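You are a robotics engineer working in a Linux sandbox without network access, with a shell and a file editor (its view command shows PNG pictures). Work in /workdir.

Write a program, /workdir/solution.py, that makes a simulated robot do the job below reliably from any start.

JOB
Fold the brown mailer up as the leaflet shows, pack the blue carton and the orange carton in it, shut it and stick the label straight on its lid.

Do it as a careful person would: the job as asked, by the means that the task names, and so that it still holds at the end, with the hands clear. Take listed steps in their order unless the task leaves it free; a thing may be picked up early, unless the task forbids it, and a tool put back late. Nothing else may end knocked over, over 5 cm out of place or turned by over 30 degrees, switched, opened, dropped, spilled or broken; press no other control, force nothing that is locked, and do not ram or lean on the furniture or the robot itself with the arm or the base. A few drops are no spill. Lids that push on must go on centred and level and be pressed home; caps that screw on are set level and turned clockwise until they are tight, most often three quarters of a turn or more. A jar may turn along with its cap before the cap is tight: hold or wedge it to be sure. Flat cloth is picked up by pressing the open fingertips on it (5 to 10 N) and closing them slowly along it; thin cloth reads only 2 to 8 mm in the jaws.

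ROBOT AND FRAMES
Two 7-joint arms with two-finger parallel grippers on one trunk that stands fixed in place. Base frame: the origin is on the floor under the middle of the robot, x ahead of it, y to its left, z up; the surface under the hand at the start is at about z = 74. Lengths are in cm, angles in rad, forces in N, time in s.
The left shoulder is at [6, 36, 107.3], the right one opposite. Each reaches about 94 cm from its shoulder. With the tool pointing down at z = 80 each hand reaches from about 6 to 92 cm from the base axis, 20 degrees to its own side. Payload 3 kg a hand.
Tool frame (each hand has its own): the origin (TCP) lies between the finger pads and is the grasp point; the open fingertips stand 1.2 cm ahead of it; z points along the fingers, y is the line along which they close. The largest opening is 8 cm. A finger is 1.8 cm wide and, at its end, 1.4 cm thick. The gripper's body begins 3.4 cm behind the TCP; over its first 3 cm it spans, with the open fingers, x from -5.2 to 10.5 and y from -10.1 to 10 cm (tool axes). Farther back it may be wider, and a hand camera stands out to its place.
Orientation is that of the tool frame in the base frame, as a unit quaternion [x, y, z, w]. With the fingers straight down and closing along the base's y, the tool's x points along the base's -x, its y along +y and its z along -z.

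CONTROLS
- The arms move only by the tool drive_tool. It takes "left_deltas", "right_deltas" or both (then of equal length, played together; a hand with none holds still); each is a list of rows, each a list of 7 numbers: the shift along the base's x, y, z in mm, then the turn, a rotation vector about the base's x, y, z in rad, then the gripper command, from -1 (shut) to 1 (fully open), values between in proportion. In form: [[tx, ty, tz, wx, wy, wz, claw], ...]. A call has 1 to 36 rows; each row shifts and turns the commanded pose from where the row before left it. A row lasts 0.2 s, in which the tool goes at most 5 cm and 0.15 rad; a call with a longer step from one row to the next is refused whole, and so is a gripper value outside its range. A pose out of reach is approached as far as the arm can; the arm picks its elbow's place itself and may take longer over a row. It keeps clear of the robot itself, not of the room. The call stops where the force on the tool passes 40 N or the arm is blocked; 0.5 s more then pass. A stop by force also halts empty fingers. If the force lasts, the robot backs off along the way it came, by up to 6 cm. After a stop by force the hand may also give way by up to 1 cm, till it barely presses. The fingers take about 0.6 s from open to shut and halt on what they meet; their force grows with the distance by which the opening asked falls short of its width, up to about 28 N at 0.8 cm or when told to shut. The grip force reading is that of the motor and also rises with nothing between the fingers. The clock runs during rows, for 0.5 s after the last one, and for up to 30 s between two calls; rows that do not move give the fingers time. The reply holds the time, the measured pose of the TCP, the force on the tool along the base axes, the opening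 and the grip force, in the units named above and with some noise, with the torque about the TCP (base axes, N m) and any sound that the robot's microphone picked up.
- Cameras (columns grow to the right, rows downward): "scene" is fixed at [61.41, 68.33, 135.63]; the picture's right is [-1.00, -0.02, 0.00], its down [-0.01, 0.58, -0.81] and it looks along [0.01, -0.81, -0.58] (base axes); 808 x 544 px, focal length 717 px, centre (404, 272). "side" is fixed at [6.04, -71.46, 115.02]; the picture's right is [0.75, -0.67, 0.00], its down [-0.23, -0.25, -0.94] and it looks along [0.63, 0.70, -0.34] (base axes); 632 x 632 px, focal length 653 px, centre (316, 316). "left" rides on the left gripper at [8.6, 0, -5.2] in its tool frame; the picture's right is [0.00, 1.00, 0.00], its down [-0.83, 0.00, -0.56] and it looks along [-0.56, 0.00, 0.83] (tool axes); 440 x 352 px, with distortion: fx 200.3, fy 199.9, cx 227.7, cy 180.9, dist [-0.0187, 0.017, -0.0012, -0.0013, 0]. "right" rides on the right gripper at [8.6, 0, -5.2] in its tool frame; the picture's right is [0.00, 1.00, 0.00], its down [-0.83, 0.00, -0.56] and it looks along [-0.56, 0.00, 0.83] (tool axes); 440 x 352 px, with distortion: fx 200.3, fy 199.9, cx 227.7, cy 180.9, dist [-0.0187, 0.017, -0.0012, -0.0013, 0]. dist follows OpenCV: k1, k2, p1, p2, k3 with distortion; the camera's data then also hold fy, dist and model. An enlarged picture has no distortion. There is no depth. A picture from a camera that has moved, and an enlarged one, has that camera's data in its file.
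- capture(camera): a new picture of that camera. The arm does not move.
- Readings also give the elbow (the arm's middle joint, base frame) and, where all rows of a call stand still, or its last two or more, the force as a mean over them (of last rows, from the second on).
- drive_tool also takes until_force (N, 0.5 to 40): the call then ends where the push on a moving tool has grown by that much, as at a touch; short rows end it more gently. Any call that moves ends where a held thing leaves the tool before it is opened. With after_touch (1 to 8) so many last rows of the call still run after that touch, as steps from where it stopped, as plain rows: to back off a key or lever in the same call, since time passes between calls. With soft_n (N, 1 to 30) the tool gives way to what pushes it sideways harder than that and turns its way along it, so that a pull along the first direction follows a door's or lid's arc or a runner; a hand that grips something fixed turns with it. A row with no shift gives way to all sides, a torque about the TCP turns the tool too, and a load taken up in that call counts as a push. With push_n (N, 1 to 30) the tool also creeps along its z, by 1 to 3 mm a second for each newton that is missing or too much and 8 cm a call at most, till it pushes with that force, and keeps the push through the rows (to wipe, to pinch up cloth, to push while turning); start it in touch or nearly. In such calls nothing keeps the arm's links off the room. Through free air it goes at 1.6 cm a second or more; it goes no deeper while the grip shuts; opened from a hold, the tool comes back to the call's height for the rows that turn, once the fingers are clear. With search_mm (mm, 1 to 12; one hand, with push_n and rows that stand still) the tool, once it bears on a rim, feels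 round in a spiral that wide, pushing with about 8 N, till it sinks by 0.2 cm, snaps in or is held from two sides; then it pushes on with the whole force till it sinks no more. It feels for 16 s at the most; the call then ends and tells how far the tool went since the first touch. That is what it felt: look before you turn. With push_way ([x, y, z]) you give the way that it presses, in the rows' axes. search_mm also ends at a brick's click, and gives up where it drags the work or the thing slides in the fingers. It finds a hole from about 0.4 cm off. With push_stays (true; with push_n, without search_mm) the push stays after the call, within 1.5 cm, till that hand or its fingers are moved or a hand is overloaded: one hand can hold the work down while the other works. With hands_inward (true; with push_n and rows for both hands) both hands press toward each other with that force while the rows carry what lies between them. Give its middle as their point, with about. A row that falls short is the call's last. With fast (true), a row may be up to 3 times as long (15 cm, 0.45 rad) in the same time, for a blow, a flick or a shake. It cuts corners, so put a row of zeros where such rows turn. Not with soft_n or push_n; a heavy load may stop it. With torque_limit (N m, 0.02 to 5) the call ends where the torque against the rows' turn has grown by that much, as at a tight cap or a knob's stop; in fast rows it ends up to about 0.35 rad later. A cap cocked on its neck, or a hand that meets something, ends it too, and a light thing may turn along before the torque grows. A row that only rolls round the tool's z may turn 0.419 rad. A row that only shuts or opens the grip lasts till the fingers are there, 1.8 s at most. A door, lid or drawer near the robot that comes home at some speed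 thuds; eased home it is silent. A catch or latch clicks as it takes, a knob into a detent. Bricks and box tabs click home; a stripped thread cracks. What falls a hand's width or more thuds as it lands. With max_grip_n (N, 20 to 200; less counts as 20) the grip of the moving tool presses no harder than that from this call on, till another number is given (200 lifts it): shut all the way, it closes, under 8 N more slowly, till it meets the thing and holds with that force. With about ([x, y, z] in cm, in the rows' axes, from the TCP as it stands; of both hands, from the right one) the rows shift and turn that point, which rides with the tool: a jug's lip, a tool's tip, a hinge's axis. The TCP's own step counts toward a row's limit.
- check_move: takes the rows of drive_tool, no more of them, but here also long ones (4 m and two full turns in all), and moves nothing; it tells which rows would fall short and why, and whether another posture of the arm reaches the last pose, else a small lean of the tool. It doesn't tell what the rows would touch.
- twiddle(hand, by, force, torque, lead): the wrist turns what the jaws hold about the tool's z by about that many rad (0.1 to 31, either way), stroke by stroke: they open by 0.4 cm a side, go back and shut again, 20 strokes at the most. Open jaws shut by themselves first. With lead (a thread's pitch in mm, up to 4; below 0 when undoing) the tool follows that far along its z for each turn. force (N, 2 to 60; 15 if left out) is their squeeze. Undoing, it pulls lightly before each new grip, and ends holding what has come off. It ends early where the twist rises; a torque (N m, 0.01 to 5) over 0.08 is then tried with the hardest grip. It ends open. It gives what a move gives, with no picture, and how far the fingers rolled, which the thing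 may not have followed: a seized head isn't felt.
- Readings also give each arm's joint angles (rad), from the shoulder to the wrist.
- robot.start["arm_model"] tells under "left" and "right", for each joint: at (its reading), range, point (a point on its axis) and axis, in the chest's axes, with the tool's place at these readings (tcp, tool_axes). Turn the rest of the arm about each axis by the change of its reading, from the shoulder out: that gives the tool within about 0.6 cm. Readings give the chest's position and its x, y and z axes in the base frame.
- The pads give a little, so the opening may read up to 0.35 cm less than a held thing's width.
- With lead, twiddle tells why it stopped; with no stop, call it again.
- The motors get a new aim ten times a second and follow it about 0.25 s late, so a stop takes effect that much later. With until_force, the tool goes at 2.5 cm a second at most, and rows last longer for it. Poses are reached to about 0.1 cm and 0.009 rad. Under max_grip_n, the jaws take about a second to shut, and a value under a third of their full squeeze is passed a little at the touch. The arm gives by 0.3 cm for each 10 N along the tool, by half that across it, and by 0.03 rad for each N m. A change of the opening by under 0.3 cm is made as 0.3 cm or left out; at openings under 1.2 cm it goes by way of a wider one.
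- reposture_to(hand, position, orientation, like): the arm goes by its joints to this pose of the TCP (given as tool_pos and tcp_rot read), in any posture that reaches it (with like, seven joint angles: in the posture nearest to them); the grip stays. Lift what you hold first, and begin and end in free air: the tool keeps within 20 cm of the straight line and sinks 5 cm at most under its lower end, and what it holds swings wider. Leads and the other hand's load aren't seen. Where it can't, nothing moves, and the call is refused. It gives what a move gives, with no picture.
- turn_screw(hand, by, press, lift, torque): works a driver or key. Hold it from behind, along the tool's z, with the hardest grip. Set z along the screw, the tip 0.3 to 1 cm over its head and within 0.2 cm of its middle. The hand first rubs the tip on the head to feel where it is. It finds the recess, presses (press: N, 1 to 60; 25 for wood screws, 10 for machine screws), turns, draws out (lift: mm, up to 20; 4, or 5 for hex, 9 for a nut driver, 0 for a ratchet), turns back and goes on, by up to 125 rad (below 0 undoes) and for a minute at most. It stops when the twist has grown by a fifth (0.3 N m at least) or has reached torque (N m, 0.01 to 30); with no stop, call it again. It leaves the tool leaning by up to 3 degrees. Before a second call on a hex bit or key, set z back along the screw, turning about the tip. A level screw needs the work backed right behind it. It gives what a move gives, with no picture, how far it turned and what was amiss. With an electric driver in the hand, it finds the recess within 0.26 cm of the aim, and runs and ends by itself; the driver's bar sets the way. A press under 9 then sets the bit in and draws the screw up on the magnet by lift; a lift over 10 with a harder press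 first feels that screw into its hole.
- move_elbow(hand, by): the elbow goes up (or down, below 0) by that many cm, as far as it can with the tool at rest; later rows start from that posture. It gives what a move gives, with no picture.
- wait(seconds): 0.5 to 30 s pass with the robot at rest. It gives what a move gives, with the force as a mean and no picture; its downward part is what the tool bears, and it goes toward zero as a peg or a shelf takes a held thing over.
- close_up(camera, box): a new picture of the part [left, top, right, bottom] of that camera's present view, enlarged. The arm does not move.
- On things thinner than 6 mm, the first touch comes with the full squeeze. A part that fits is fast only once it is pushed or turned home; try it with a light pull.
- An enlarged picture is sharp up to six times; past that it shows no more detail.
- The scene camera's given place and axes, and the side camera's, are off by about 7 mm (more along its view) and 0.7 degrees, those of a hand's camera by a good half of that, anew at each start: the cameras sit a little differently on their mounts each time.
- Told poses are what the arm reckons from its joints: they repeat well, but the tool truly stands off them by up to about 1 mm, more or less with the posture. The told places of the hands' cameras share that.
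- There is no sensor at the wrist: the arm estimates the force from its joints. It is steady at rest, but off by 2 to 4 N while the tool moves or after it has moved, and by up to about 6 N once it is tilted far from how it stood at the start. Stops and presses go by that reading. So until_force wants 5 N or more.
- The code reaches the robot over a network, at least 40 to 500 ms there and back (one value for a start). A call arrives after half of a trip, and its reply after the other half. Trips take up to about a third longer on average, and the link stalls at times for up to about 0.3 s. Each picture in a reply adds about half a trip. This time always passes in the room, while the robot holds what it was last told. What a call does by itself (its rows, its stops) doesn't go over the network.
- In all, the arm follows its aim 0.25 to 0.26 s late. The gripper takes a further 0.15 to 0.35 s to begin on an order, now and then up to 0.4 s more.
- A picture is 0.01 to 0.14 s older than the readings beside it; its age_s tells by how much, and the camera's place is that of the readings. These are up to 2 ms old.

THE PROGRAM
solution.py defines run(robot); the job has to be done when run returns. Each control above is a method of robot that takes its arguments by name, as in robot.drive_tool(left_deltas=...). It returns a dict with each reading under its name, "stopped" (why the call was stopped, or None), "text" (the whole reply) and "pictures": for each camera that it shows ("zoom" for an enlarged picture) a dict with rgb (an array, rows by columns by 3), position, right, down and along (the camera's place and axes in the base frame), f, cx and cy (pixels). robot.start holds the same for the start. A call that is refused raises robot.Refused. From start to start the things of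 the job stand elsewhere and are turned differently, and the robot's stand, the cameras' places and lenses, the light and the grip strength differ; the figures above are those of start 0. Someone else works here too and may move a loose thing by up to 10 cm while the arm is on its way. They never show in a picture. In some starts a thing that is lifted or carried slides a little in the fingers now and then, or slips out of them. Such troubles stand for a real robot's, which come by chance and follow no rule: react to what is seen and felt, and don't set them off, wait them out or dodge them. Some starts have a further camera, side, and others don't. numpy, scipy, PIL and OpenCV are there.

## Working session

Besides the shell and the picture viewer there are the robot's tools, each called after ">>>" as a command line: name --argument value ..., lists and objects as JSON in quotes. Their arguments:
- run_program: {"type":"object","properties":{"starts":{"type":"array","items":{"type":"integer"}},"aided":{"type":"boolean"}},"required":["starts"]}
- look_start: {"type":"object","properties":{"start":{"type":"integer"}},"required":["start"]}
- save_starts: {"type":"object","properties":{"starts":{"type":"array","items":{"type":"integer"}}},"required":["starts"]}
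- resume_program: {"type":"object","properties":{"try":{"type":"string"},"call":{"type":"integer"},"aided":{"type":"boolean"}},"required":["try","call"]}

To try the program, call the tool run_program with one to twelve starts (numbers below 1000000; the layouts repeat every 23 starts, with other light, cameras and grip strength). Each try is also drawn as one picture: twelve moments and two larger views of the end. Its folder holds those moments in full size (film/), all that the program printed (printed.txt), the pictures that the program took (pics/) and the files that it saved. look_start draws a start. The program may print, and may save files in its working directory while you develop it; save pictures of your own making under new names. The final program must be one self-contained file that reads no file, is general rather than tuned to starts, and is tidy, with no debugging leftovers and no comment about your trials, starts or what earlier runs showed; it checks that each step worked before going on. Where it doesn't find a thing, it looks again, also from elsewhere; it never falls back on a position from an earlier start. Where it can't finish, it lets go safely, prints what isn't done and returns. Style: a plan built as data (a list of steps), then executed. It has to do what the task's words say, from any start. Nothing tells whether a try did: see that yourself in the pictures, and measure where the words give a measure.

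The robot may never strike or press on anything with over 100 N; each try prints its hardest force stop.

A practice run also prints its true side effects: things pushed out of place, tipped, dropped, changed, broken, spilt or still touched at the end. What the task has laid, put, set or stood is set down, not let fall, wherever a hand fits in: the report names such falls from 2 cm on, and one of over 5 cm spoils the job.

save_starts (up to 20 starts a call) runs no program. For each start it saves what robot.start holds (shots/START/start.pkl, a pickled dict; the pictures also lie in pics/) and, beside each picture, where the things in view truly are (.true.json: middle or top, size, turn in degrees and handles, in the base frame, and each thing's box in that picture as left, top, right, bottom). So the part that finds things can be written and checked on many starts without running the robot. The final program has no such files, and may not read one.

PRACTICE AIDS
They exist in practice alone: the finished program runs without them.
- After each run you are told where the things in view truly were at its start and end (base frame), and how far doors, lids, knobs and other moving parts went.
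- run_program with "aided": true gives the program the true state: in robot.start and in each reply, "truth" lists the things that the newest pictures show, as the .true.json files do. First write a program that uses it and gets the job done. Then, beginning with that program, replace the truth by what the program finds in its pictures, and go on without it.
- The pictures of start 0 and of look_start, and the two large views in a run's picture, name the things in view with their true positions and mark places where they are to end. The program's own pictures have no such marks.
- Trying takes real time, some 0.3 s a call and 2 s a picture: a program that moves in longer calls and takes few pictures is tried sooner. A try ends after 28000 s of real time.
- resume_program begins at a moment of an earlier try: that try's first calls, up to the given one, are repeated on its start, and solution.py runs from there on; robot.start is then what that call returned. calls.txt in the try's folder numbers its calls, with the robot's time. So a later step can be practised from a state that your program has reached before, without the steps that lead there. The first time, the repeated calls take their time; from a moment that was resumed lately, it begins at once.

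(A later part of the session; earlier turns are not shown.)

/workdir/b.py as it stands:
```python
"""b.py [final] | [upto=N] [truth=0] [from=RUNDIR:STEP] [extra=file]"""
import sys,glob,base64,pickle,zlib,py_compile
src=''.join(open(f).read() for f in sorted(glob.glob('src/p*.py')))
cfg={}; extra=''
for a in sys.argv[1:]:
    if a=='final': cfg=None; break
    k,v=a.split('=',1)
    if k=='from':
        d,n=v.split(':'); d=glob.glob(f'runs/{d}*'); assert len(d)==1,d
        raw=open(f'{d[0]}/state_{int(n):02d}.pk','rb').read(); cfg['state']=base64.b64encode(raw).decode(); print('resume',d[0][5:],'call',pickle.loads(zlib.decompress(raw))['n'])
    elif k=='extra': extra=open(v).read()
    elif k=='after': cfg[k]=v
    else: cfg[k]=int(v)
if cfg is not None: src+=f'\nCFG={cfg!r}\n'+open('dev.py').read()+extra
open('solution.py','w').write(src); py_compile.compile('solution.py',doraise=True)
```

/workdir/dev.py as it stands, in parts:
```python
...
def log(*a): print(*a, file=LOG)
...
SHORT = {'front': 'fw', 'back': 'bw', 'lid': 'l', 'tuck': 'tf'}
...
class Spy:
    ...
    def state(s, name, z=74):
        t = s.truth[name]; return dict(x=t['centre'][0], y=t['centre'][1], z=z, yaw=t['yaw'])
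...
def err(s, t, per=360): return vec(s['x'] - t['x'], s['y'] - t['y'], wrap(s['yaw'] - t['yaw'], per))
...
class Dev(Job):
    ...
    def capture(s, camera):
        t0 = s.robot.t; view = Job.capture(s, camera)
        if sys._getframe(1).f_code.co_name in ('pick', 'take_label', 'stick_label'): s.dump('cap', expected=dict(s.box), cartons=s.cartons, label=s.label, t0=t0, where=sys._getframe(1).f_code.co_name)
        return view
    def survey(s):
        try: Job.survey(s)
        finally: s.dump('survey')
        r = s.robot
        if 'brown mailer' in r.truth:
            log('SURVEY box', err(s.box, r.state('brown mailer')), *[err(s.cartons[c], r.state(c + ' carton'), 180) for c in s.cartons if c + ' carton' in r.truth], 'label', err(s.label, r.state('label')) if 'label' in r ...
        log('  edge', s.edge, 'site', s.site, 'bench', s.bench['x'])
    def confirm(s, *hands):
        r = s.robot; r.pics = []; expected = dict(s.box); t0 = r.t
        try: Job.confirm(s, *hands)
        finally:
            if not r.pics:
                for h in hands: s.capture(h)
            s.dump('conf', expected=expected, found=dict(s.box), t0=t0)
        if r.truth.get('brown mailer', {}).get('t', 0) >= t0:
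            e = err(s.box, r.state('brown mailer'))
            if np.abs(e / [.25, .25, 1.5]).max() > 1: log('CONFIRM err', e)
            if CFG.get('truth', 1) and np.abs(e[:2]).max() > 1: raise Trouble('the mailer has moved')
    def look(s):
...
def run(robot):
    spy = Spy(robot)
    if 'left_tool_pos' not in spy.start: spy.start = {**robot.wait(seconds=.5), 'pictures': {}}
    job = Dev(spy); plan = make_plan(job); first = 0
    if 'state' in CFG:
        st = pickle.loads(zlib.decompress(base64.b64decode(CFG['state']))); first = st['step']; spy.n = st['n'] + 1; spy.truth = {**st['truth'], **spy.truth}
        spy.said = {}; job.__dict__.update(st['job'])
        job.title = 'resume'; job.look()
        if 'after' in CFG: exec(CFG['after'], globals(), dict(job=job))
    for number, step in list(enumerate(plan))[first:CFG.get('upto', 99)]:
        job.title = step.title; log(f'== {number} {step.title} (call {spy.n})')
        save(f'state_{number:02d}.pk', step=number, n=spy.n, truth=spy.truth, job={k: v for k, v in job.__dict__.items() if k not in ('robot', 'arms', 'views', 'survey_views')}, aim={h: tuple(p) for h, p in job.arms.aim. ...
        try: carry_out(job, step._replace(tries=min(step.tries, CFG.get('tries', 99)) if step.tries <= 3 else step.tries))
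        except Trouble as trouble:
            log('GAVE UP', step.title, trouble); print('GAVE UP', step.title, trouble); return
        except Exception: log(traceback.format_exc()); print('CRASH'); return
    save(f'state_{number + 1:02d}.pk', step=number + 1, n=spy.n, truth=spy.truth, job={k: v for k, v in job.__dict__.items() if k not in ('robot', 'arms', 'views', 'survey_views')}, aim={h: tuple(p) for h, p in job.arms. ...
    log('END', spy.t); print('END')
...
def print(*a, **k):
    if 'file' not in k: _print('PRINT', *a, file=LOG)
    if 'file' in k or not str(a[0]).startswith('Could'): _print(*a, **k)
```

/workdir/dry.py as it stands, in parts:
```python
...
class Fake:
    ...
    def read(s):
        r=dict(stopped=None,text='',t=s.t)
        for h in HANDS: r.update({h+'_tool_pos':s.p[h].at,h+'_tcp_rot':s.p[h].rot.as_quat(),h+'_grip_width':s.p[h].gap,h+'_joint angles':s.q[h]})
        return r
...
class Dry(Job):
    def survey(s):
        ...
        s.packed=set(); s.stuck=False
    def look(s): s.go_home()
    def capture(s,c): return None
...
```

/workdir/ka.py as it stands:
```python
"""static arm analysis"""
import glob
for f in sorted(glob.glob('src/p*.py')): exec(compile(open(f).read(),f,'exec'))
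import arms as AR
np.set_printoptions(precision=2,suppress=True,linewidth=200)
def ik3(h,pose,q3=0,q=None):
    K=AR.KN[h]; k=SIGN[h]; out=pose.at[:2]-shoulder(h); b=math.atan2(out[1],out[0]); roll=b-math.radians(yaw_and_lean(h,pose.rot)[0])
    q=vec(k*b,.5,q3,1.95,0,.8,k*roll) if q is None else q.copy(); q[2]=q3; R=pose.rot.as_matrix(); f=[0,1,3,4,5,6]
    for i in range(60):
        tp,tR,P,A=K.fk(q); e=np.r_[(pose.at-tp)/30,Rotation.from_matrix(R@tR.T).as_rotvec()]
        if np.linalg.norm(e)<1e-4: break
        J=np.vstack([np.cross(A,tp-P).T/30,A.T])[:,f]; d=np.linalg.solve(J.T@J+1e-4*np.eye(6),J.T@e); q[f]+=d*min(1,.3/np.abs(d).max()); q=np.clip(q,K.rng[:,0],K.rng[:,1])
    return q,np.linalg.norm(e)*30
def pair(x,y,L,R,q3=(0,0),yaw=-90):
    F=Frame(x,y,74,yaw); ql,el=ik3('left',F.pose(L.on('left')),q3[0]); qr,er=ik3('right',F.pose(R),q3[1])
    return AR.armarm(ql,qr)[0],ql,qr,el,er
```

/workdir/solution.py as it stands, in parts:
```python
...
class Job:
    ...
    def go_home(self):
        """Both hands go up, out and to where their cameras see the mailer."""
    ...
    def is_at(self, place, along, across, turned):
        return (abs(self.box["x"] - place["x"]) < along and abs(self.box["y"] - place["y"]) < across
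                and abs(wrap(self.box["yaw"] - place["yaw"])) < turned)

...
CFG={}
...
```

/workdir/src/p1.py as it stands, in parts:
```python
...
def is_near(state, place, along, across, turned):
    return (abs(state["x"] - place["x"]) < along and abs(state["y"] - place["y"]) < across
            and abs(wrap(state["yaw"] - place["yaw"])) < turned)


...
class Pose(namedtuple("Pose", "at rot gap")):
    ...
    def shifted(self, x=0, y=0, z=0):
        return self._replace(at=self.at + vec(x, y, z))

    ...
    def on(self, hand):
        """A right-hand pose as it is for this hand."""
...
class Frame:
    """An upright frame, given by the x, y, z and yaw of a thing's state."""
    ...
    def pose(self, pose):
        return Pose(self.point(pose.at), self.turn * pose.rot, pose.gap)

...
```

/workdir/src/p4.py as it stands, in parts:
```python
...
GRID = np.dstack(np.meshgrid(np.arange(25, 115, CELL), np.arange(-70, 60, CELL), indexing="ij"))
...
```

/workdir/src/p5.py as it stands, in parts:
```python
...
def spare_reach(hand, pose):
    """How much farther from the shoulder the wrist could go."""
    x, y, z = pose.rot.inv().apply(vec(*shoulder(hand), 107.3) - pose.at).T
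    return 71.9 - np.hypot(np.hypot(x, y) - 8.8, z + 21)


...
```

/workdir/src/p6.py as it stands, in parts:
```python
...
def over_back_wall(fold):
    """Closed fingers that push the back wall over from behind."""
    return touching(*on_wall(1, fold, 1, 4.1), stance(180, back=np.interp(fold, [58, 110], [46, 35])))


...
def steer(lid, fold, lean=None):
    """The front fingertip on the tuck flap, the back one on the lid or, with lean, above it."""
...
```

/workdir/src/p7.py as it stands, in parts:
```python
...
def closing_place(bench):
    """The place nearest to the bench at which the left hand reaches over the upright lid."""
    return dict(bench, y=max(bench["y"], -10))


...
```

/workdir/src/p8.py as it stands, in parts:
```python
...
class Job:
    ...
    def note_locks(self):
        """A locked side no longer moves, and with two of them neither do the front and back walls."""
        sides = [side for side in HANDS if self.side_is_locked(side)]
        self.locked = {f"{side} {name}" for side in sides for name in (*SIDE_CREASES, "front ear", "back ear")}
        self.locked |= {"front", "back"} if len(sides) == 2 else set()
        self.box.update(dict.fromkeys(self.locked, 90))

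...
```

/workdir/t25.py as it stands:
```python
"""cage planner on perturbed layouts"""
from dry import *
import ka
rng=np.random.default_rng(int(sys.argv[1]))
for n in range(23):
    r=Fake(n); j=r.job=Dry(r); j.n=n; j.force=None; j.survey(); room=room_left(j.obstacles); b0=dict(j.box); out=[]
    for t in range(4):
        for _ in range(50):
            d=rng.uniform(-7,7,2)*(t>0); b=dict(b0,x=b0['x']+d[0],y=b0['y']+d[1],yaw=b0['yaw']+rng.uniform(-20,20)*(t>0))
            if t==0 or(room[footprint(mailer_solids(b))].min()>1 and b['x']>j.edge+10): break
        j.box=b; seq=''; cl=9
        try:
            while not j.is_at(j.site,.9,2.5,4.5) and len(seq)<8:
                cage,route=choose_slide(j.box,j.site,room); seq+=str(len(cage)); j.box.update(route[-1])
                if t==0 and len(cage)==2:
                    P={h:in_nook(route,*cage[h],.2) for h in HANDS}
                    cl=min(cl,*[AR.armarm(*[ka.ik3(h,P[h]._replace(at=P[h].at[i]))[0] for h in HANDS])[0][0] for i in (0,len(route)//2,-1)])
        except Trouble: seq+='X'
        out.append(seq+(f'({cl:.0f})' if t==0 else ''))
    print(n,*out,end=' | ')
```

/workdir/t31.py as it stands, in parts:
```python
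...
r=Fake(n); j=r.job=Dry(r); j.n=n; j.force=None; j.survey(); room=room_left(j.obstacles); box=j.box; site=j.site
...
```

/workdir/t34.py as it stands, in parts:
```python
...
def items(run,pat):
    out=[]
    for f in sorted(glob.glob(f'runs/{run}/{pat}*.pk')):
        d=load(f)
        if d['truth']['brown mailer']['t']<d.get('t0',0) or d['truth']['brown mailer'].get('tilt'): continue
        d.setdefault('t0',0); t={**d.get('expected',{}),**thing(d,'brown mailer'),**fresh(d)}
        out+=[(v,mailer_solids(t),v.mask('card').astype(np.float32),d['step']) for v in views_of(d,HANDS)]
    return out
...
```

```bash
cd /workdir; python3 - <<'E'
s=open('dev.py').read()
s=s.replace("log('  edge', s.edge, 'site'","log('  site'").replace("CFG.get('truth', 1)","CFG.get('truth', 0)").replace("'views', 'survey_views'","'views'")
s=s.replace("""            if not r.pics:
                for h in hands: s.capture(h)
""","")
s=s.replace("""        if r.truth.get('brown mailer', {}).get('t', 0) >= t0:
            e = err(s.box, r.state('brown mailer'))
            if np.abs(e / [.25, .25, 1.5]).max() > 1: log('CONFIRM err', e)""","""        if r.truth.get('brown mailer', {}).get('t', -1) >= t0:
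            e = err(s.box, r.state('brown mailer'))
            if np.abs(e / [.3, .3, 1.5]).max() > 1: log('CONFIRM err', e)""")
s=s.replace("in ('pick', 'take_label', 'stick_label')","in ('pick', 'find_again', 'take_label', 'stick_label')")
s=s.replace("""            if CFG.get('truth', 0): s.box.update(true)
""","""            if CFG.get('truth', 0): s.box.update(true)
        else: log('LOOK', f'{r.t:.0f}s', ' '.join(f'{SHORT.get(k, k)}={v:.{int(k in "xy")}f}' for k, v in s.box.items() if k not in s.locked and k != 'z' and (k in 'xy' or abs(v - s.shown.get(k, 0)) > 2.5))); s.shown = dict(s.box)
""")
open('dev.py','w').write(s)
s=open('dry.py').read()
s=s.replace("def look(s): s.go_home()","def look(s): s.go_home(); s.note_locks()")
open('dry.py','w').write(s)
s=open('t25.py').read().replace("j.is_at(j.site,","is_near(j.box,j.site,"); open('t25.py','w').write(s)
E
python3 dry.py 0 17 5 18 && python3 b.py && python3 -m pyflakes solution.py 2>&1 | head; cat lg.py
```

```text
0 site 51,-8 bench 58 t=641 {'moveo': 1, 'slidem': 2} blocked 3
     ('fold the front wall up', 269, 'l', 'reach') (np.float64(0.5), 'q7')
     ('fold the front wall up', 271, 'l', 'reach') (np.float64(0.0), 'q7')
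     ('fold the front wall up', 43, 'l', 'reach') (np.float64(1.0), 'q7')
     ('fold the right ears in', 334, 'arms') (0.9, 'bulge', 'bulge')
     ('fold the right ears in', 336, 'arms') (0.9, 'bulge', 'bulge')
     ('fold and lock the left', 398, 'arms') (-2.1, 'bulge', 'bulge')
     ('fold and lock the left', 399, 'arms') (-1.8, 'bulge', 'bulge')
     ('fold and lock the left', 368, 'arms') (-1.6, 'bulge', 'bulge')
     ('fold and lock the left', 421, 'arms') (-1.6, 'bulge', 'bulge')
     ('fold and lock the left', 422, 'arms') (-1.2, 'bulge', 'bulge')
     ('fold and lock the left', 424, 'arms') (-1.1, 'bulge', 'bulge')
     ('fold and lock the left', 425, 'arms') (-1.1, 'bulge', 'bulge')
     ('fold and lock the left', 426, 'arms') (-1.3, 'bulge', 'bulge')
     ('fold and lock the left', 414, 'arms') (-1.3, 'bulge', 'bulge')
     ('fold and lock the left', 415, 'arms') (-1.6, 'bulge', 'bulge')
     ('fold and lock the left', 87, 'arms') (-1.2, 'bulge', 'bulge')
     ('fold and lock the left', 88, 'arms') (-1.4, 'bulge', 'bulge')
     ('fold and lock the righ', 398, 'arms') (0.3, 'bulge', 'bulge')
     ('fold and lock the righ', 399, 'arms') (1.0, 'bulge', 'bulge')
     ('fold and lock the righ', 368, 'arms') (-3.9, 'bulge', 'bulge')
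     ('fold and lock the righ', 421, 'arms') (-4.9, 'bulge', 'bulge')
     ('fold and lock the righ', 422, 'arms') (-3.5, 'bulge', 'bulge')
     ('fold and lock the righ', 424, 'arms') (-4.0, 'bulge', 'bulge')
     ('fold and lock the righ', 425, 'arms') (-4.0, 'bulge', 'bulge')
     ('fold and lock the righ', 426, 'arms') (-3.8, 'bulge', 'bulge')
     ('fold and lock the righ', 414, 'arms') (-3.8, 'bulge', 'bulge')
     ('fold and lock the righ', 415, 'arms') (-2.6, 'bulge', 'bulge')
     ('fold and lock the righ', 87, 'arms') (-1.8, 'bulge', 'bulge')
     ('fold and lock the righ', 88, 'arms') (-2.1, 'bulge', 'bulge')
     ('fold and lock the righ', 43, 'arms') (-0.2, 'bulge', 'bulge')
17 site 56,6 bench 58 t=644 {'moveo': 1, 'slidem': 3} blocked 0
     ('fold the front wall up', 269, 'r', 'reach') (np.float64(1.9), 'q7')
     ('fold the front wall up', 271, 'r', 'reach') (np.float64(0.0), 'q7')
     ('fold the front wall up', 43, 'r', 'reach') (np.float64(0.0), 'q7')
     ('fold the back wall up', 309, 'r', 'reach') (np.float64(8.6), 'q4')
     ('fold the back wall up', 310, 'r', 'reach') (np.float64(8.6), 'q4')
     ('fold the back wall up', 313, 'r', 'reach') (np.float64(6.2), 'q2')
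     ('fold the back wall up', 43, 'r', 'reach') (np.float64(65.6), 'q2')
     ('draw the mailer to the', 78, 'r', 'reach') (np.float64(64.0), 'q2')
     ('draw the mailer to the', 80, 'r', 'reach') (np.float64(55.2), 'q2')
     ('draw the mailer to the', 81, 'r', 'reach') (np.float64(52.9), 'q2')
     ('draw the mailer to the', 320, 'r', 'reach') (np.float64(52.9), 'q2')
     ('draw the mailer to the', 322, 'r', 'reach') (np.float64(52.6), 'q2')
     ('draw the mailer to the', 87, 'r', 'reach') (np.float64(51.9), 'q2')
     ('draw the mailer to the', 88, 'r', 'reach') (np.float64(56.2), 'q2')
     ('draw the mailer to the', 43, 'r', 'reach') (np.float64(60.2), 'q2')
     ('fold the right ears in', 329, 'r', 'reach') (np.float64(59.2), 'q2')
     ('fold the right ears in', 333, 'r', 'reach') (np.float64(57.3), 'q2')
     ('fold the right ears in', 334, 'r', 'reach') (np.float64(71.6), 'q2')
     ('fold the right ears in', 336, 'r', 'reach') (np.float64(65.0), 'q2')
     ('fold the right ears in', 338, 'r', 'reach') (np.float64(61.6), 'q2')
     ('fold the right ears in', 339, 'r', 'reach') (np.float64(55.2), 'q2')
     ('fold the right ears in', 340, 'r', 'reach') (np.float64(55.5), 'q2')
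     ('fold the right ears in', 43, 'r', 'reach') (np.float64(57.3), 'q2')
     ('fold the left ears in', 329, 'r', 'reach') (np.float64(55.9), 'q2')
     ('fold the left ears in', 71, 'r', 'reach') (np.float64(57.3), 'q2')
     ('fold the left ears in', 72, 'r', 'reach') (np.float64(57.5), 'q2')
     ('fold the left ears in', 73, 'r', 'reach') (np.float64(57.4), 'q2')
     ('fold the left ears in', 342, 'r', 'reach') (np.float64(56.3), 'q2')
     ('fold the left ears in', 43, 'r', 'reach') (np.float64(58.8), 'q2')
     ('fold and lock the left', 78, 'r', 'reach') (np.float64(63.5), 'q2')
     ('fold and lock the left', 80, 'r', 'reach') (np.float64(66.7), 'q2')
     ('fold and lock the left', 81, 'r', 'reach') (np.float64(66.1), 'q2')
     ('fold and lock the left', 393, 'r', 'reach') (np.float64(65.1), 'q2')
     ('fold and lock the left', 396, 'r', 'reach') (np.float64(64.6), 'q2')
     ('fold and lock the left', 87, 'r', 'reach') (np.float64(64.5), 'q2')
     ('fold and lock the left', 88, 'r', 'reach') (np.float64(63.0), 'q2')
     ('fold and lock the left', 43, 'r', 'reach') (np.float64(61.4), 'q2')
     ('fold and lock the righ', 376, 'r', 'reach') (np.float64(60.2), 'q2')
     ('fold and lock the righ', 377, 'r', 'reach') (np.float64(61.5), 'q2')
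     ('fold and lock the righ', 378, 'r', 'reach') (np.float64(55.9), 'q2')
     ('fold and lock the righ', 392, 'r', 'reach') (np.float64(56.9), 'q2')
     ('fold and lock the righ', 393, 'r', 'reach') (np.float64(58.1), 'q2')
     ('fold and lock the righ', 394, 'r', 'reach') (np.float64(58.6), 'q2')
     ('fold and lock the righ', 396, 'r', 'reach') (np.float64(58.7), 'q2')
     ('fold and lock the righ', 398, 'r', 'reach') (np.float64(60.6), 'q2')
     ('fold and lock the righ', 399, 'r', 'reach') (np.float64(56.7), 'q2')
     ('fold and lock the righ', 366, 'r', 'reach') (np.float64(58.1), 'q2')
     ('fold and lock the righ', 368, 'r', 'reach') (np.float64(58.1), 'q2')
     ('fold and lock the righ', 421, 'r', 'reach') (np.float64(56.9), 'q2')
     ('fold and lock the righ', 422, 'r', 'reach') (np.float64(55.7), 'q2')
     ('fold and lock the righ', 424, 'r', 'reach') (np.float64(52.5), 'q2')
     ('fold and lock the righ', 425, 'r', 'reach') (np.float64(51.8), 'q2')
     ('fold and lock the righ', 426, 'r', 'reach') (np.float64(49.9), 'q2')
     ('fold and lock the righ', 414, 'r', 'reach') (np.float64(49.7), 'q2')
     ('fold and lock the righ', 415, 'r', 'reach') (np.float64(52.9), 'q2')
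     ('fold and lock the righ', 43, 'r', 'reach') (np.float64(58.2), 'q2')
     ('pack the blue carton', 169, 'r', 'reach') (np.float64(59.7), 'q2')
     ('pack the blue carton', 176, 'r', 'reach') (np.float64(59.3), 'q2')
     ('pack the blue carton', 177, 'r', 'reach') (np.float64(60.0), 'q2')
     ('pack the blue carton', 180, 'r', 'reach') (np.float64(60.3), 'q2')
     ('pack the blue carton', 181, 'r', 'reach') (np.float64(59.6), 'q2')
     ('pack the blue carton', 234, 'r', 'reach') (np.float64(59.5), 'q2')
     ('pack the blue carton', 236, 'r', 'reach') (np.float64(59.8), 'q2')
     ('pack the blue carton', 202, 'r', 'reach') (np.float64(56.3), 'q2')
     ('pack the blue carton', 203, 'r', 'reach') (np.float64(52.9), 'q2')
     ('pack the blue carton', 205, 'r', 'reach') (np.float64(48.3), 'q2')
     ('pack the blue carton', 206, 'r', 'reach') (np.float64(47.6), 'q2')
     ('pack the blue carton', 240, 'r', 'reach') (np.float64(49.1), 'q2')
     ('pack the blue carton', 242, 'r', 'reach') (np.float64(55.1), 'q2')
     ('pack the blue carton', 43, 'r', 'reach') (np.float64(58.9), 'q2')
     ('pack the orange carton', 169, 'r', 'reach') (np.float64(62.9), 'q2')
     ('pack the orange carton', 176, 'r', 'reach') (np.float64(56.5), 'q2')
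     ('pack the orange carton', 177, 'r', 'reach') (np.float64(53.0), 'q2')
     ('pack the orange carton', 180, 'r', 'reach') (np.float64(51.3), 'q2')
     ('pack the orange carton', 181, 'r', 'reach') (np.float64(50.9), 'q2')
     ('pack the orange carton', 234, 'r', 'reach') (np.float64(52.7), 'q2')
     ('pack the orange carton', 236, 'r', 'reach') (np.float64(52.9), 'q2')
     ('pack the orange carton', 202, 'r', 'reach') (np.float64(51.1), 'q2')
     ('pack the orange carton', 203, 'r', 'reach') (np.float64(48.8), 'q2')
     ('pack the orange carton', 205, 'r', 'reach') (np.float64(46.7), 'q2')
     ('pack the orange carton', 206, 'r', 'reach') (np.float64(47.6), 'q2')
     ('pack the orange carton', 242, 'r', 'reach') (np.float64(55.8), 'q2')
     ('pack the orange carton', 43, 'r', 'reach') (np.float64(58.8), 'q2')
     ('fold the left wing', 78, 'r', 'reach') (np.float64(59.6), 'q2')
     ('fold the left wing', 80, 'r', 'reach') (np.float64(59.1), 'q2')
     ('fold the left wing', 81, 'r', 'reach') (np.float64(57.8), 'q2')
     ('fold the left wing', 87, 'r', 'reach') (np.float64(57.0), 'q2')
     ('fold the left wing', 88, 'r', 'reach') (np.float64(57.2), 'q2')
     ('fold the left wing', 43, 'r', 'reach') (np.float64(59.0), 'q2')
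     ('fold the right wing', 78, 'r', 'reach') (np.float64(60.1), 'q2')
     ('fold the right wing', 434, 'r', 'reach') (np.float64(34.4), 'q2')
     ('fold the right wing', 435, 'r', 'reach') (np.float64(40.7), 'q2')
     ('fold the right wing', 436, 'r', 'reach') (np.float64(44.9), 'q2')
     ('fold the right wing', 437, 'r', 'reach') (np.float64(44.1), 'q2')
     ('fold the right wing', 438, 'r', 'reach') (np.float64(41.8), 'q2')
     ('fold the right wing', 43, 'r', 'reach') (np.float64(62.2), 'q2')
     ('kink the tuck flap', 43, 'r', 'reach') (np.float64(61.3), 'q2')
     ('fold the tuck flap', 43, 'r', 'reach') (np.float64(60.5), 'q2')
     ('shut the lid', 474, 'r', 'reach') (np.float64(59.8), 'q2')
     ('shut the lid', 478, 'r', 'reach') (np.float64(20.2), 'q2')
     ('shut the lid', 481, 'r', 'reach') (np.float64(18.9), 'q2')
     ('shut the lid', 43, 'r', 'reach') (np.float64(61.0), 'q2')
     ('stick the label on', 514, 'r', 'reach') (np.float64(56.7), 'q2')
     ('stick the label on', 520, 'r', 'reach') (np.float64(27.7), 'q2')
     ('stick the label on', 521, 'r', 'reach') (np.float64(26.1), 'q2')
     ('stick the label on', 528, 'r', 'reach') (np.float64(33.9), 'q2')
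     ('stick the label on', 43, 'r', 'reach') (np.float64(61.1), 'q2')
5 site 51,-24 bench 58 t=653 {'moveb': 1, 'moveo': 1, 'slidem': 1} blocked 0
     ('move the blue carton a', 169, 'r', 'reach') (np.float64(0.9), 'q7')
     ('move the blue carton a', 176, 'r', 'reach') (np.float64(0.0), 'q7')
     ('move the blue carton a', 177, 'r', 'reach') (np.float64(0.0), 'q7')
     ('move the blue carton a', 180, 'r', 'reach') (np.float64(0.0), 'q7')
     ('move the blue carton a', 181, 'r', 'reach') (np.float64(0.0), 'q7')
     ('move the blue carton a', 218, 'r', 'reach') (np.float64(0.0), 'q7')
     ('shut the lid', 474, 'l', 'reach') (np.float64(0.3), 'q4')
     ('shut the lid', 478, 'l', 'reach') (np.float64(43.2), 'q2')
     ('shut the lid', 479, 'l', 'reach') (np.float64(51.7), 'q2')
     ('shut the lid', 480, 'l', 'reach') (np.float64(49.0), 'q2')
     ('shut the lid', 481, 'l', 'reach') (np.float64(51.3), 'q2')
     ('shut the lid', 483, 'l', 'reach') (np.float64(50.0), 'q2')
     ('shut the lid', 43, 'l', 'reach') (np.float64(62.0), 'q2')
     ('stick the label on', 497, 'l', 'reach') (np.float64(68.9), 'q2')
     ('stick the label on', 501, 'l', 'reach') (np.float64(73.3), 'q2')
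     ('stick the label on', 502, 'l', 'reach') (np.float64(73.3), 'q2')
     ('stick the label on', 503, 'l', 'reach') (np.float64(74.1), 'q2')
     ('stick the label on', 504, 'l', 'reach') (np.float64(75.0), 'q2')
     ('stick the label on', 505, 'l', 'reach') (np.float64(80.3), 'q2')
     ('stick the label on', 506, 'l', 'reach') (np.float64(77.4), 'q2')
     ('stick the label on', 514, 'l', 'reach') (np.float64(98.9), 'q2')
     ('stick the label on', 517, 'l', 'reach') (np.float64(98.6), 'q2')
     ('stick the label on', 518, 'l', 'reach') (np.float64(95.1), 'q2')
     ('stick the label on', 523, 'l', 'reach') (np.float64(85.2), 'q2')
     ('stick the label on', 524, 'l', 'reach') (np.float64(80.0), 'q2')
     ('stick the label on', 525, 'l', 'reach') (np.float64(71.3), 'q2')
     ('stick the label on', 43, 'l', 'reach') (np.float64(71.4), 'q2')
     ('fold and lock the left', 398, 'arms') (0.2, 'bulge', 'bulge')
     ('fold and lock the left', 399, 'arms') (0.3, 'bulge', 'bulge')
     ('fold and lock the left', 368, 'arms') (0.4, 'bulge', 'bulge')
     ('fold and lock the left', 421, 'arms') (0.2, 'bulge', 'bulge')
     ('fold and lock the left', 422, 'arms') (0.8, 'bulge', 'bulge')
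     ('fold and lock the left', 424, 'arms') (0.8, 'bulge', 'bulge')
     ('fold and lock the left', 425, 'arms') (0.8, 'bulge', 'bulge')
     ('fold and lock the left', 426, 'arms') (0.6, 'bulge', 'bulge')
     ('fold and lock the left', 414, 'arms') (0.6, 'bulge', 'bulge')
     ('fold and lock the left', 415, 'arms') (0.2, 'bulge', 'bulge')
     ('fold and lock the left', 87, 'arms') (0.0, 'bulge', 'bulge')
     ('fold and lock the left', 88, 'arms') (-0.1, 'bulge', 'bulge')
     ('fold and lock the righ', 368, 'arms') (0.2, 'bulge', 'bulge')
     ('fold and lock the righ', 421, 'arms') (-1.2, 'bulge', 'bulge')
     ('fold and lock the righ', 422, 'arms') (0.5, 'bulge', 'bulge')
     ('fold and lock the righ', 424, 'arms') (-0.2, 'bulge', 'bulge')
     ('fold and lock the righ', 425, 'arms') (-0.2, 'bulge', 'bulge')
     ('fold and lock the righ', 426, 'arms') (0.0, 'bulge', 'bulge')
     ('fold and lock the righ', 414, 'arms') (0.0, 'bulge', 'bulge')
     ('fold and lock the righ', 415, 'arms') (1.2, 'bulge', 'bulge')
     ('fold and lock the righ', 87, 'arms') (1.9, 'bulge', 'bulge')
     ('fold and lock the righ', 88, 'arms') (1.3, 'bulge', 'bulge')
     ('stick the label on', 524, 'arms') (1.9, 'flange', 'wrist')
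     ('stick the label on', 525, 'arms') (-0.8, 'flange', 'wrist')
     ('stick the label on', 528, 'arms') (0.4, 'bulge', 'wrist')
     ('stick the label on', 43, 'arms') (1.2, 'bulge', 'wrist')
18 site 61,8 bench 61 t=632 {'moveo': 1, 'slidem': 2} blocked 0
     ('fold the back wall up', 309, 'r', 'reach') (np.float64(13.4), 'q2')
     ('fold the back wall up', 310, 'r', 'reach') (np.float64(13.4), 'q2')
     ('fold the back wall up', 311, 'r', 'reach') (np.float64(3.4), 'q2')
     ('fold the back wall up', 312, 'r', 'reach') (np.float64(3.2), 'q2')
     ('fold the back wall up', 313, 'r', 'reach') (np.float64(12.1), 'q2')
     ('fold the back wall up', 43, 'r', 'reach') (np.float64(4.6), 'q4')
     ('fold the left ears in', 334, 'arms') (1.4, 'bulge', 'bulge')
     ('fold and lock the left', 398, 'arms') (-1.0, 'bulge', 'bulge')
     ('fold and lock the left', 399, 'arms') (-1.0, 'bulge', 'bulge')
     ('fold and lock the left', 366, 'arms') (0.8, 'bulge', 'bulge')
     ('fold and lock the left', 368, 'arms') (-4.3, 'bulge', 'bulge')
     ('fold and lock the left', 421, 'arms') (-5.4, 'bulge', 'bulge')
     ('fold and lock the left', 422, 'arms') (-5.4, 'bulge', 'bulge')
     ('fold and lock the left', 424, 'arms') (-5.0, 'bulge', 'bulge')
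     ('fold and lock the left', 425, 'arms') (-5.0, 'bulge', 'bulge')
     ('fold and lock the left', 414, 'arms') (-4.8, 'bulge', 'bulge')
     ('fold and lock the left', 415, 'arms') (-2.9, 'bulge', 'bulge')
     ('fold and lock the left', 87, 'arms') (-2.9, 'bulge', 'bulge')
     ('fold and lock the left', 88, 'arms') (-3.0, 'bulge', 'bulge')
     ('fold and lock the righ', 398, 'arms') (-2.5, 'bulge', 'bulge')
     ('fold and lock the righ', 399, 'arms') (-2.1, 'bulge', 'bulge')
     ('fold and lock the righ', 366, 'arms') (1.9, 'bulge', 'bulge')
     ('fold and lock the righ', 368, 'arms') (-3.5, 'bulge', 'bulge')
     ('fold and lock the righ', 421, 'arms') (-3.8, 'bulge', 'bulge')
     ('fold and lock the righ', 422, 'arms') (-3.2, 'bulge', 'bulge')
     ('fold and lock the righ', 424, 'arms') (-3.1, 'bulge', 'bulge')
     ('fold and lock the righ', 425, 'arms') (-3.1, 'bulge', 'bulge')
     ('fold and lock the righ', 426, 'arms') (-3.3, 'bulge', 'bulge')
     ('fold and lock the righ', 414, 'arms') (-3.3, 'bulge', 'bulge')
     ('fold and lock the righ', 415, 'arms') (-3.6, 'bulge', 'bulge')
     ('fold and lock the righ', 87, 'arms') (-2.7, 'bulge', 'bulge')
     ('fold and lock the righ', 88, 'arms') (-3.0, 'bulge', 'bulge')
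python3.13: No module named pyflakes
"""lg.py RUN [from] [to] : compact log; from/to are call numbers; 's' = summary"""
import sys,glob,re
for d in sorted(glob.glob(f'runs/{sys.argv[1]}*')):
    a=sys.argv[2:]; summary=a[:1]==['s']; lo,hi=(0,9999) if summary else ([int(x) for x in a]+[0,9999][len(a):]); n=0; print('#####',d[5:]); pend=None
    for l in open(d+'/log.txt'):
        l=l.rstrip(); m=re.match(r'(\d+) \d+s ',l)
        if m: n=int(m[1])
        if not lo<=n<=hi: continue
        l=re.sub(r'STOP stopped in row (\d+) \((\w)\w+ hand\): the force on the tool changed.*',r'touch',l)
        l=re.sub(r'stopped in row (\d+) \((\w)\w+ hand\): the force on the tool passed.*',r'40N row\1 \2',l)
        l=re.sub(r'np.float64\(([^)]*)\)',r'\1',l); l=re.sub(r' \d+s ',' ',l,count=1) if m else l; l=re.sub(r'(hold_down|take_wall|go_home|let_go|set_down|leave_wall|pick):\d+<\w+',r'\1',l)
        if l.startswith('=='): pend=l; continue
        if m and not re.search('STOP|reach|HEARD|REFUSED',l) and (summary or '=' not in l): continue
        if l.startswith('PRINT Could') and '40N' in l: continue
        if pend: print(pend); pend=None
        print(l.replace('w8.0','').replace('w0.0','')[:200])
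```

```bash
cd /workdir; cat > t39.py <<'E'
from dry import *
for n in range(23):
    r=Fake(n); j=r.job=Dry(r); j.n=n; j.force=None; j.survey(); F=Frame(**j.site); C=Frame(**closing_place(j.bench))
    print(n,f"site {j.site['x']:.0f},{j.site['y']} b{j.bench['x']:.0f}",'back R',[round(spare_reach('right',F.pose(over_back_wall(a)))) for a in (58,70,100,140)],'steer L',[round(spare_reach('left',C.pose(p.on('left'))),1) for p in (steer(0,45,10),steer(0,45,10).shifted(0,.5,4.2),steer(30,85,20),steer(50,90),steer(62,114),steer(72,102))], 'leaflet',GRID[j.leaf][:,0].min())
E
python3 t39.py
```

```text
0 site 51,-8 b58 back R [4, 5, 10, 13] steer L [np.float64(2.2), np.float64(1.3), np.float64(4.7), np.float64(8.6), np.float64(13.4), np.float64(15.9)] leaflet 84.5
1 site 46,2 b57 back R [4, 6, 10, 13] steer L [np.float64(8.8), np.float64(7.7), np.float64(11.4), np.float64(15.7), np.float64(20.9), np.float64(23.5)] leaflet 84.5
2 site 50,-8 b58 back R [5, 6, 11, 14] steer L [np.float64(2.2), np.float64(1.3), np.float64(4.7), np.float64(8.6), np.float64(13.4), np.float64(15.9)] leaflet 89.0
3 site 51,8 b58 back R [-3, -2, 2, 5] steer L [np.float64(10.1), np.float64(9.0), np.float64(12.8), np.float64(17.3), np.float64(22.9), np.float64(25.7)] leaflet 81.0
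4 site 46,-8 b57 back R [8, 10, 14, 18] steer L [np.float64(3.4), np.float64(2.5), np.float64(5.9), np.float64(9.8), np.float64(14.5), np.float64(17.0)] leaflet 80.5
5 site 51,-24 b58 back R [8, 9, 14, 18] steer L [np.float64(1.0), np.float64(0.1), np.float64(3.5), np.float64(7.4), np.float64(12.1), np.float64(14.5)] leaflet 88.5
6 site 56,-10 b58 back R [0, 1, 6, 9] steer L [np.float64(1.0), np.float64(0.1), np.float64(3.5), np.float64(7.4), np.float64(12.1), np.float64(14.5)] leaflet 91.0
7 site 50,-8 b58 back R [5, 6, 11, 14] steer L [np.float64(2.2), np.float64(1.3), np.float64(4.7), np.float64(8.6), np.float64(13.4), np.float64(15.9)] leaflet 85.0
8 site 56,2 b58 back R [-5, -3, 1, 4] steer L [np.float64(7.5), np.float64(6.4), np.float64(10.1), np.float64(14.4), np.float64(19.6), np.float64(22.4)] leaflet 98.0
9 site 51,-24 b58 back R [8, 9, 14, 18] steer L [np.float64(1.0), np.float64(0.1), np.float64(3.5), np.float64(7.4), np.float64(12.1), np.float64(14.5)] leaflet 89.0
10 site 56,10 b58 back R [-8, -7, -3, 0] steer L [np.float64(10.9), np.float64(9.8), np.float64(13.7), np.float64(18.2), np.float64(23.8), np.float64(26.7)] leaflet 85.5
11 site 51,-8 b58 back R [4, 5, 10, 13] steer L [np.float64(2.2), np.float64(1.3), np.float64(4.7), np.float64(8.6), np.float64(13.4), np.float64(15.9)] leaflet 87.5
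12 site 51,-14 b57 back R [6, 7, 12, 15] steer L [np.float64(2.2), np.float64(1.3), np.float64(4.7), np.float64(8.5), np.float64(13.1), np.float64(15.5)] leaflet 91.0
13 site 51,-12 b58 back R [5, 7, 11, 15] steer L [np.float64(1.0), np.float64(0.1), np.float64(3.5), np.float64(7.4), np.float64(12.1), np.float64(14.5)] leaflet 92.5
14 site 56,-8 b58 back R [-1, 1, 5, 8] steer L [np.float64(2.2), np.float64(1.3), np.float64(4.7), np.float64(8.6), np.float64(13.4), np.float64(15.9)] leaflet 96.0
15 site 46,-4 b57 back R [7, 8, 13, 16] steer L [np.float64(5.7), np.float64(4.7), np.float64(8.2), np.float64(12.2), np.float64(17.2), np.float64(19.7)] leaflet 75.5
16 site 46,-14 b57 back R [10, 12, 16, 20] steer L [np.float64(2.2), np.float64(1.3), np.float64(4.7), np.float64(8.5), np.float64(13.1), np.float64(15.5)] leaflet 77.5
17 site 56,6 b58 back R [-6, -5, -1, 2] steer L [np.float64(9.3), np.float64(8.2), np.float64(12.0), np.float64(16.4), np.float64(21.8), np.float64(24.6)] leaflet 86.5
18 site 61,8 b61 back R [-12, -10, -6, -3] steer L [np.float64(8.1), np.float64(7.1), np.float64(10.8), np.float64(15.4), np.float64(21.0), np.float64(23.9)] leaflet 90.5
19 site 46,-26 b58 back R [13, 15, 19, 23] steer L [np.float64(1.0), np.float64(0.1), np.float64(3.5), np.float64(7.4), np.float64(12.1), np.float64(14.5)] leaflet 87.5
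20 site 51,-8 b58 back R [4, 5, 10, 13] steer L [np.float64(2.2), np.float64(1.3), np.float64(4.7), np.float64(8.6), np.float64(13.4), np.float64(15.9)] leaflet 84.5
21 site 56,-8 b57 back R [-1, 1, 5, 8] steer L [np.float64(3.4), np.float64(2.5), np.float64(5.9), np.float64(9.8), np.float64(14.5), np.float64(17.0)] leaflet 95.5
22 site 51,8 b58 back R [-3, -2, 2, 5] steer L [np.float64(10.1), np.float64(9.0), np.float64(12.8), np.float64(17.3), np.float64(22.9), np.float64(25.7)] leaflet 92.0
```

```bash
cd /workdir; python3 lg.py 075_start153 148 186 | cut -c1-170; grep -n -A22 "def crease_back" runs/075_start153/solution.py | cut -c1-150
```

```text
##### 075_start153
149 take_wall:1240 L[-1,0,0]w0.3 M=(46.3,-3.9,0.2,-92)
150 raise_back:1241 L[-1,-1,-1]w0.3 R[-1,4,-2] fw=68 Lo=3 Lt=2 Li=1 M=(46.2,-3.2,5.6,-92,t18)
151 raise_back:1243 R[-1,3,-4] M=(46.2,-3.3,5.5,-92,t18)
152 raise_back:1245 L[-1,-1,2]w0.3 fw=74 Lfe=-10 Lo=1 Lt=1 Rfe=-10 Rw=2 M=(46.0,-4.0,1.5,-92,t14)
153 raise_back:1246 L[-1,0,1]w3.0 M=(46.0,-4.0,1.7,-92,t12)
154 raise_back:1247 L[0,-1,1] M=(45.9,-3.8,1.6,-92,t12)
155 raise_back:1248 L[-1,-1,-1] M=(45.9,-3.7,1.6,-92,t12)
156 raise_back:1249 L[0,-1,2] bw=5 l=4 Rw=7 M=(46.0,-3.7,1.0,-91,t9) touch
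157 raise_back:1250 L[1,3,15] bw=14 l=7 Rw=19 M=(46.1,-3.7,0.1,-91)
158 raise_back:1252 L[1,2,15] R[0,5,-2] bw=84 l=8 Rw=13
159 raise_back:1253 L[1,3,16] R[-1,3,-2] bw=39 l=1 Rw=7
160 raise_back:1254 L[0,0,0] M=(46.0,-3.7,0.1,-91)
LOOK 251s err [ 0.3 -0.3 -1. ] bw=39 Lfe=-10 Rw=7
== 6 fold the back wall up (call 164)
168 land:1053<hold_down:1048 L[0,0,2] Lo=0 Lt=0 Li=0 M=(46.0,-3.7,0.2,-91) touch
170 crease_back:1264 L[-3,1,16] R[0,4,1] Rbe=0 Ro=0 Rw=13
171 crease_back:1265 L[0,2,-1] Rw=7 M=(41.8,-2.2,0.1,-113)
172 crease_back:1267 L[1,0,1] bw=55 l=2 Lo=2 Rbe=-1 Rw=13 M=(38.1,2.0,7.7,-123,t49)
173 crease_back:1268 L[0,0,3] bw=40 Lbe=2 Lo=3 Lw=1 Rbe=-8 Rw=10 M=(38.0,2.6,8.1,-122,t46) touch
174 crease_back:1269 L[3,5,24] R[-4,0,-7] bw=9 l=4 Lbe=23 Lo=21 Lw=23 Rbe=-10 Rw=17 M=(36.5,2.6,5.2,-121,t27)
175 crease_back:1270 L[0,0,2] l=1 Lbe=15 Lo=17 Lw=10 Rbe=-4 Rw=9 M=(36.6,2.3,4.5,-121,t23)
176 crease_back:1272 L[0,0,1] bw=27 Lfe=-13 Lbe=3 Lo=5 Lt=1 Li=1 Lw=9 Rbe=-1 Ro=-1 Rw=7 M=(37.5,1.7,-0.3,-115,t15)
177 land:1052<crease_back:1273 L[0,1,1] bw=31 Lbe=8 M=(36.8,1.7,0.3,-118,t4)
178 land:1053<crease_back:1273 L[0,1,2] bw=32 Lo=3 M=(36.7,1.8,0.6,-119,t3) touch
180 crease_back:1274 L[-1,2,11] R[0,5,-3] bw=36 Lo=1 M=(36.7,1.8,0.3,-119,t1)
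181 crease_back:1275 L[0,1,1] bw=33 Lbe=6 Lo=4 M=(36.7,1.8,0.1,-119)
LOOK 297s err [ 9.3 -5.5 28. ] bw=33 Lfe=-13 Lbe=6 Lo=4 Lw=9
1256:    def crease_back(self):
1257-        """Bend the back wall over by the lid, then press on the wall itself to set its crease."""
1258-        first = max(self.box["back"] + self.box.get("lid", 0) / 2 - 12, 28)
1259-        start = behind_wing(first)
1260-        self.move("left", [ON_FLAP.shifted(z=10), ON_FLAP.shifted(z=5)],
1261-                  [Pose(vec(26, 12, 18), stance(), 8), start.shifted(9, 0, 2)])
1262-        self.hold_down("left", ON_FLAP)
1263-        self.box["back"] = 86
1264-        self.move("right", [start.shifted(x=5), *map(behind_wing, steps(first, 139, 9))], speed=10)
1265-        self.arms.ease_off("left")
1266-        press = over_back_wall(136)
1267-        self.move("left", [ON_FLAP.shifted(z=9), press.shifted(8, 2, 8), press.shifted(0, 1, 4), press.shifted(z=1)])
1268-        self.arms.feel("left", Frame(**self.box).pose(press.shifted(z=-1.5).on("left")))
1269-        self.arms.press("left", 25, 7, Frame(**self.box).turn.apply([0, -0.3, -0.95]))
1270-        self.move("left", [self.here("left").shifted(0, 0.9, 1.7), over_back_wall(122)], speed=6)
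1271-        self.arms.settle("left")
1272-        self.move("left", [press.shifted(8, 2, 8), ON_FLAP.shifted(z=9), ON_FLAP.shifted(z=2)])
1273-        self.land("left", ON_FLAP, 12)
1274-        self.move("right", [*map(behind_wing, steps(139, 74, 9)), behind_wing(72).shifted(9, 0, 2)], speed=12)
1275-        self.arms.ease_off("left")
1276-
1277-    def carry(self, place):
1278-        """Draw the mailer along by its front wall."""
```

```bash
cd /workdir; grep -n "^def \|^[A-Z_]* *=" geom.py arms.py ka.py | cut -c1-170; grep -n -B1 -A14 "over_back_wall" t2[2-9].py | head -50 | cut -c1-200
```

```text
geom.py:16:def dist(a,b):
geom.py:20:def bx(name,x,y,h): return Cv(name,[(a,b,-c) for a in x for b in y for c in h])
geom.py:21:FING=[Cv('tip',[(x*s,y,z) for s in(1,-1) for y in(0,1.35) for x,z in((.9,-.6),(.9,1.2))]),
geom.py:24:REST=[Cv('body',[(x*s,y*t,-h) for s in(1,-1) for t in(1,-1) for x,y,h in((1.3,9.8,3.4),(2,10.2,4),(2.9,10.3,9),(2.9,9.8,11))]),
geom.py:29:def hand(tag,p,R,W):
geom.py:35:def slab(name,pts): return Cv(name,[(x,y,z) for x,y in pts for z in(0,.3)])
geom.py:36:def rect(x0,x1,y0,y1): return [(x0,y0),(x1,y0),(x1,y1),(x0,y1)]
geom.py:37:P={} # name: parent, hinge point, axis, solid
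geom.py:38:def add(n,par,h,ax,pts): P[n]=(par,np.array([*h,.15]),np.array([*ax,0.]),slab(n,pts))
geom.py:46:def frames(ang):
geom.py:51:def box(ang): return [P[n][3].moved(*T) for n,T in frames(ang).items()]
geom.py:52:def clear(ang,L=None,R=None,edge=-99,lim=.7,skip=()):
geom.py:59:def draw(ang,L=None,R=None,views=((0,0),(90,0),(0,90),(35,30)),S=9,c=(0,2,9),size=400):
geom.py:72:def save(ims): Image.fromarray(np.vstack(ims)).save('/workdir/v/a.png')
arms.py:3:KN={h:Kin(h) for h in('left','right')}
arms.py:4:def caps(h,q):
arms.py:8:def segd(a,b,c,d,n=25):
arms.py:10:def armarm(ql,qr): return sorted((round(float(segd(a[1],a[2],b[1],b[2])-a[3]-b[3]),1),a[0],b[0]) for a in caps('left',ql)[0] for b in caps('right',qr)[0])[:3]
arms.py:11:def solve(h,p,R,q0=None):
arms.py:18:def report(B,L=None,R=None,prev=None):
ka.py:6:def ik3(h,pose,q3=0,q=None):
ka.py:14:def pair(x,y,L,R,q3=(0,0),yaw=-90):
```

```bash
cd /workdir; sed -n 21,58p geom.py | cut -c1-260; cat ka.py | sed -n 1,20p | cut -c1-220
```

```text
FING=[Cv('tip',[(x*s,y,z) for s in(1,-1) for y in(0,1.35) for x,z in((.9,-.6),(.9,1.2))]),
      Cv('shin',[(x*s,y,-h) for s in(1,-1) for x,y,h in((.9,.7,.6),(.9,1.45,.6),(1,1.65,2.35),(1,2.5,2.35))]),bx('root',(-1.05,1.05),(1.05,2.5),(2.35,3.5))]
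c34,s34=.83,.56
REST=[Cv('body',[(x*s,y*t,-h) for s in(1,-1) for t in(1,-1) for x,y,h in((1.3,9.8,3.4),(2,10.2,4),(2.9,10.3,9),(2.9,9.8,11))]),
      Cv('cam',[(9.5+a*c34+b*s34,y,-6.6+a*s34-b*c34) for a in(-1.35,1.35) for b in(-1.35,1.35) for y in(-1.4,1.4)]),
      Cv('arm',[(x,y,-h+d) for x,h in((2.5,11),(9,7)) for y in(-.5,.5) for d in(-.5,.5)]),
      bx('blk',(-5.3,-2.9),(-1.5,1.5),(4.6,8.4)),
      Cv('wrist',[(4.6*np.cos(a),4.6*np.sin(a),-h) for a in np.arange(12)*np.pi/6 for h in(11,29)])]
def hand(tag,p,R,W):
    R=R.as_matrix(); out=[c.moved(R,p,tag+c.name) for c in REST]
    k=1 if tag=='L' else -1; out.append(bx('pilot',(-3.5,3.5),(3*k,9.6*k),(10.3,14.5)).moved(R,p,tag+'pilot'))
    for s,n in((1,'+'),(-1,'-')):
        Q=R@np.diag([s,s,1.]); out+=[c.moved(Q,p+Q@[0,W/2,0],tag+c.name+n) for c in FING]
    return out
def slab(name,pts): return Cv(name,[(x,y,z) for x,y in pts for z in(0,.3)])
def rect(x0,x1,y0,y1): return [(x0,y0),(x1,y0),(x1,y1),(x0,y1)]
P={} # name: parent, hinge point, axis, solid
def add(n,par,h,ax,pts): P[n]=(par,np.array([*h,.15]),np.array([*ax,0.]),slab(n,pts))
add('base',None,(0,0),(1,0),rect(-8.8,8.8,-5.4,5.4)); add('fw','base',(0,-5.42),(-1,0),rect(-8.55,8.55,-10.7,-5.45)); add('bw','base',(0,5.42),(1,0),rect(-8.55,8.55,5.45,10.7))
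add('l','bw',(0,10.7),(1,0),rect(-7.75,7.75,10.75,21.15)); add('tf','l',(0,21.15),(1,0),[(s*x,y) for s in(1,-1) for x,y in((7.25,21.2),(7.25,23.6),(6.6,25.2),(4.95,25.9))])
for s,n in((1,'r'),(-1,'l')):
    for t,m in((-1,'f'),(1,'b')): add(n+m+'e',m+'w',(s*8.55,0),(0,-s),[(s*x,t*y) for x,y in((8.6,5.7),(13.15,5.7),(13.55,6.1),(13.55,8.9),(11,10.4),(8.6,10.5))])
    add(n+'ow','base',(s*8.87,0),(0,-s),rect(s*8.9,s*14.05,-5.55,5.55)); add(n+'wt',n+'ow',(s*14.07,0),(0,-s),rect(s*14.1,s*14.8,-5.2,5.2))
    add(n+'iw',n+'wt',(s*14.83,0),(0,-s),[(s*x,t*y) for t in(1,-1) for x,y in((14.85,5.2),(20,4.85),(20.3,3.8))])
    add(n+'lw','l',(s*7.75,0),(0,-s),[(s*x,y) for x,y in((7.8,20.6),(12,19.1),(12,15.6),(11.3,14.2),(10.3,12.8),(9,11.6),(7.8,11))])
def frames(ang):
    T={}
    for n,(par,h,ax,c) in P.items():
        r=Ro.from_rotvec(ax*np.radians(ang.get(n,0))).as_matrix(); R,t=T.get(par,(np.eye(3),np.zeros(3))); T[n]=(R@r,t+R@(h-r@h))
    return T
def box(ang): return [P[n][3].moved(*T) for n,T in frames(ang).items()]
def clear(ang,L=None,R=None,edge=-99,lim=.7,skip=()):
    B=box(ang); Hs=[hand(t,*q) for t,q in(('L',L),('R',R)) if q is not None]; out=[]
    T=bx('table',(-45,45),(edge if edge>-50 else -45,50),(0,3))
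    for H in Hs:
        for a in H: out+=[(dist(a,b),a.name,b.name) for b in B+[T]]
    if len(Hs)==2: out+=[(dist(a,b),a.name,b.name) for a in Hs[0] for b in Hs[1]]
    return ' '.join(f'{a}/{b}={d:.2f}' for d,a,b in sorted(out) if d<lim and not any(k in a+'/'+b for k in skip))
"""static arm analysis"""
import glob
for f in sorted(glob.glob('src/p*.py')): exec(compile(open(f).read(),f,'exec'))
import arms as AR
np.set_printoptions(precision=2,suppress=True,linewidth=200)
def ik3(h,pose,q3=0,q=None):
    K=AR.KN[h]; k=SIGN[h]; out=pose.at[:2]-shoulder(h); b=math.atan2(out[1],out[0]); roll=b-math.radians(yaw_and_lean(h,pose.rot)[0])
    q=vec(k*b,.5,q3,1.95,0,.8,k*roll) if q is None else q.copy(); q[2]=q3; R=pose.rot.as_matrix(); f=[0,1,3,4,5,6]
    for i in range(60):
        tp,tR,P,A=K.fk(q); e=np.r_[(pose.at-tp)/30,Rotation.from_matrix(R@tR.T).as_rotvec()]
        if np.linalg.norm(e)<1e-4: break
        J=np.vstack([np.cross(A,tp-P).T/30,A.T])[:,f]; d=np.linalg.solve(J.T@J+1e-4*np.eye(6),J.T@e); q[f]+=d*min(1,.3/np.abs(d).max()); q=np.clip(q,K.rng[:,0],K.rng[:,1])
    return q,np.linalg.norm(e)*30
def pair(x,y,L,R,q3=(0,0),yaw=-90):
    F=Frame(x,y,74,yaw); ql,el=ik3('left',F.pose(L.on('left')),q3[0]); qr,er=ik3('right',F.pose(R),q3[1])
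    return AR.armarm(ql,qr)[0],ql,qr,el,er
```

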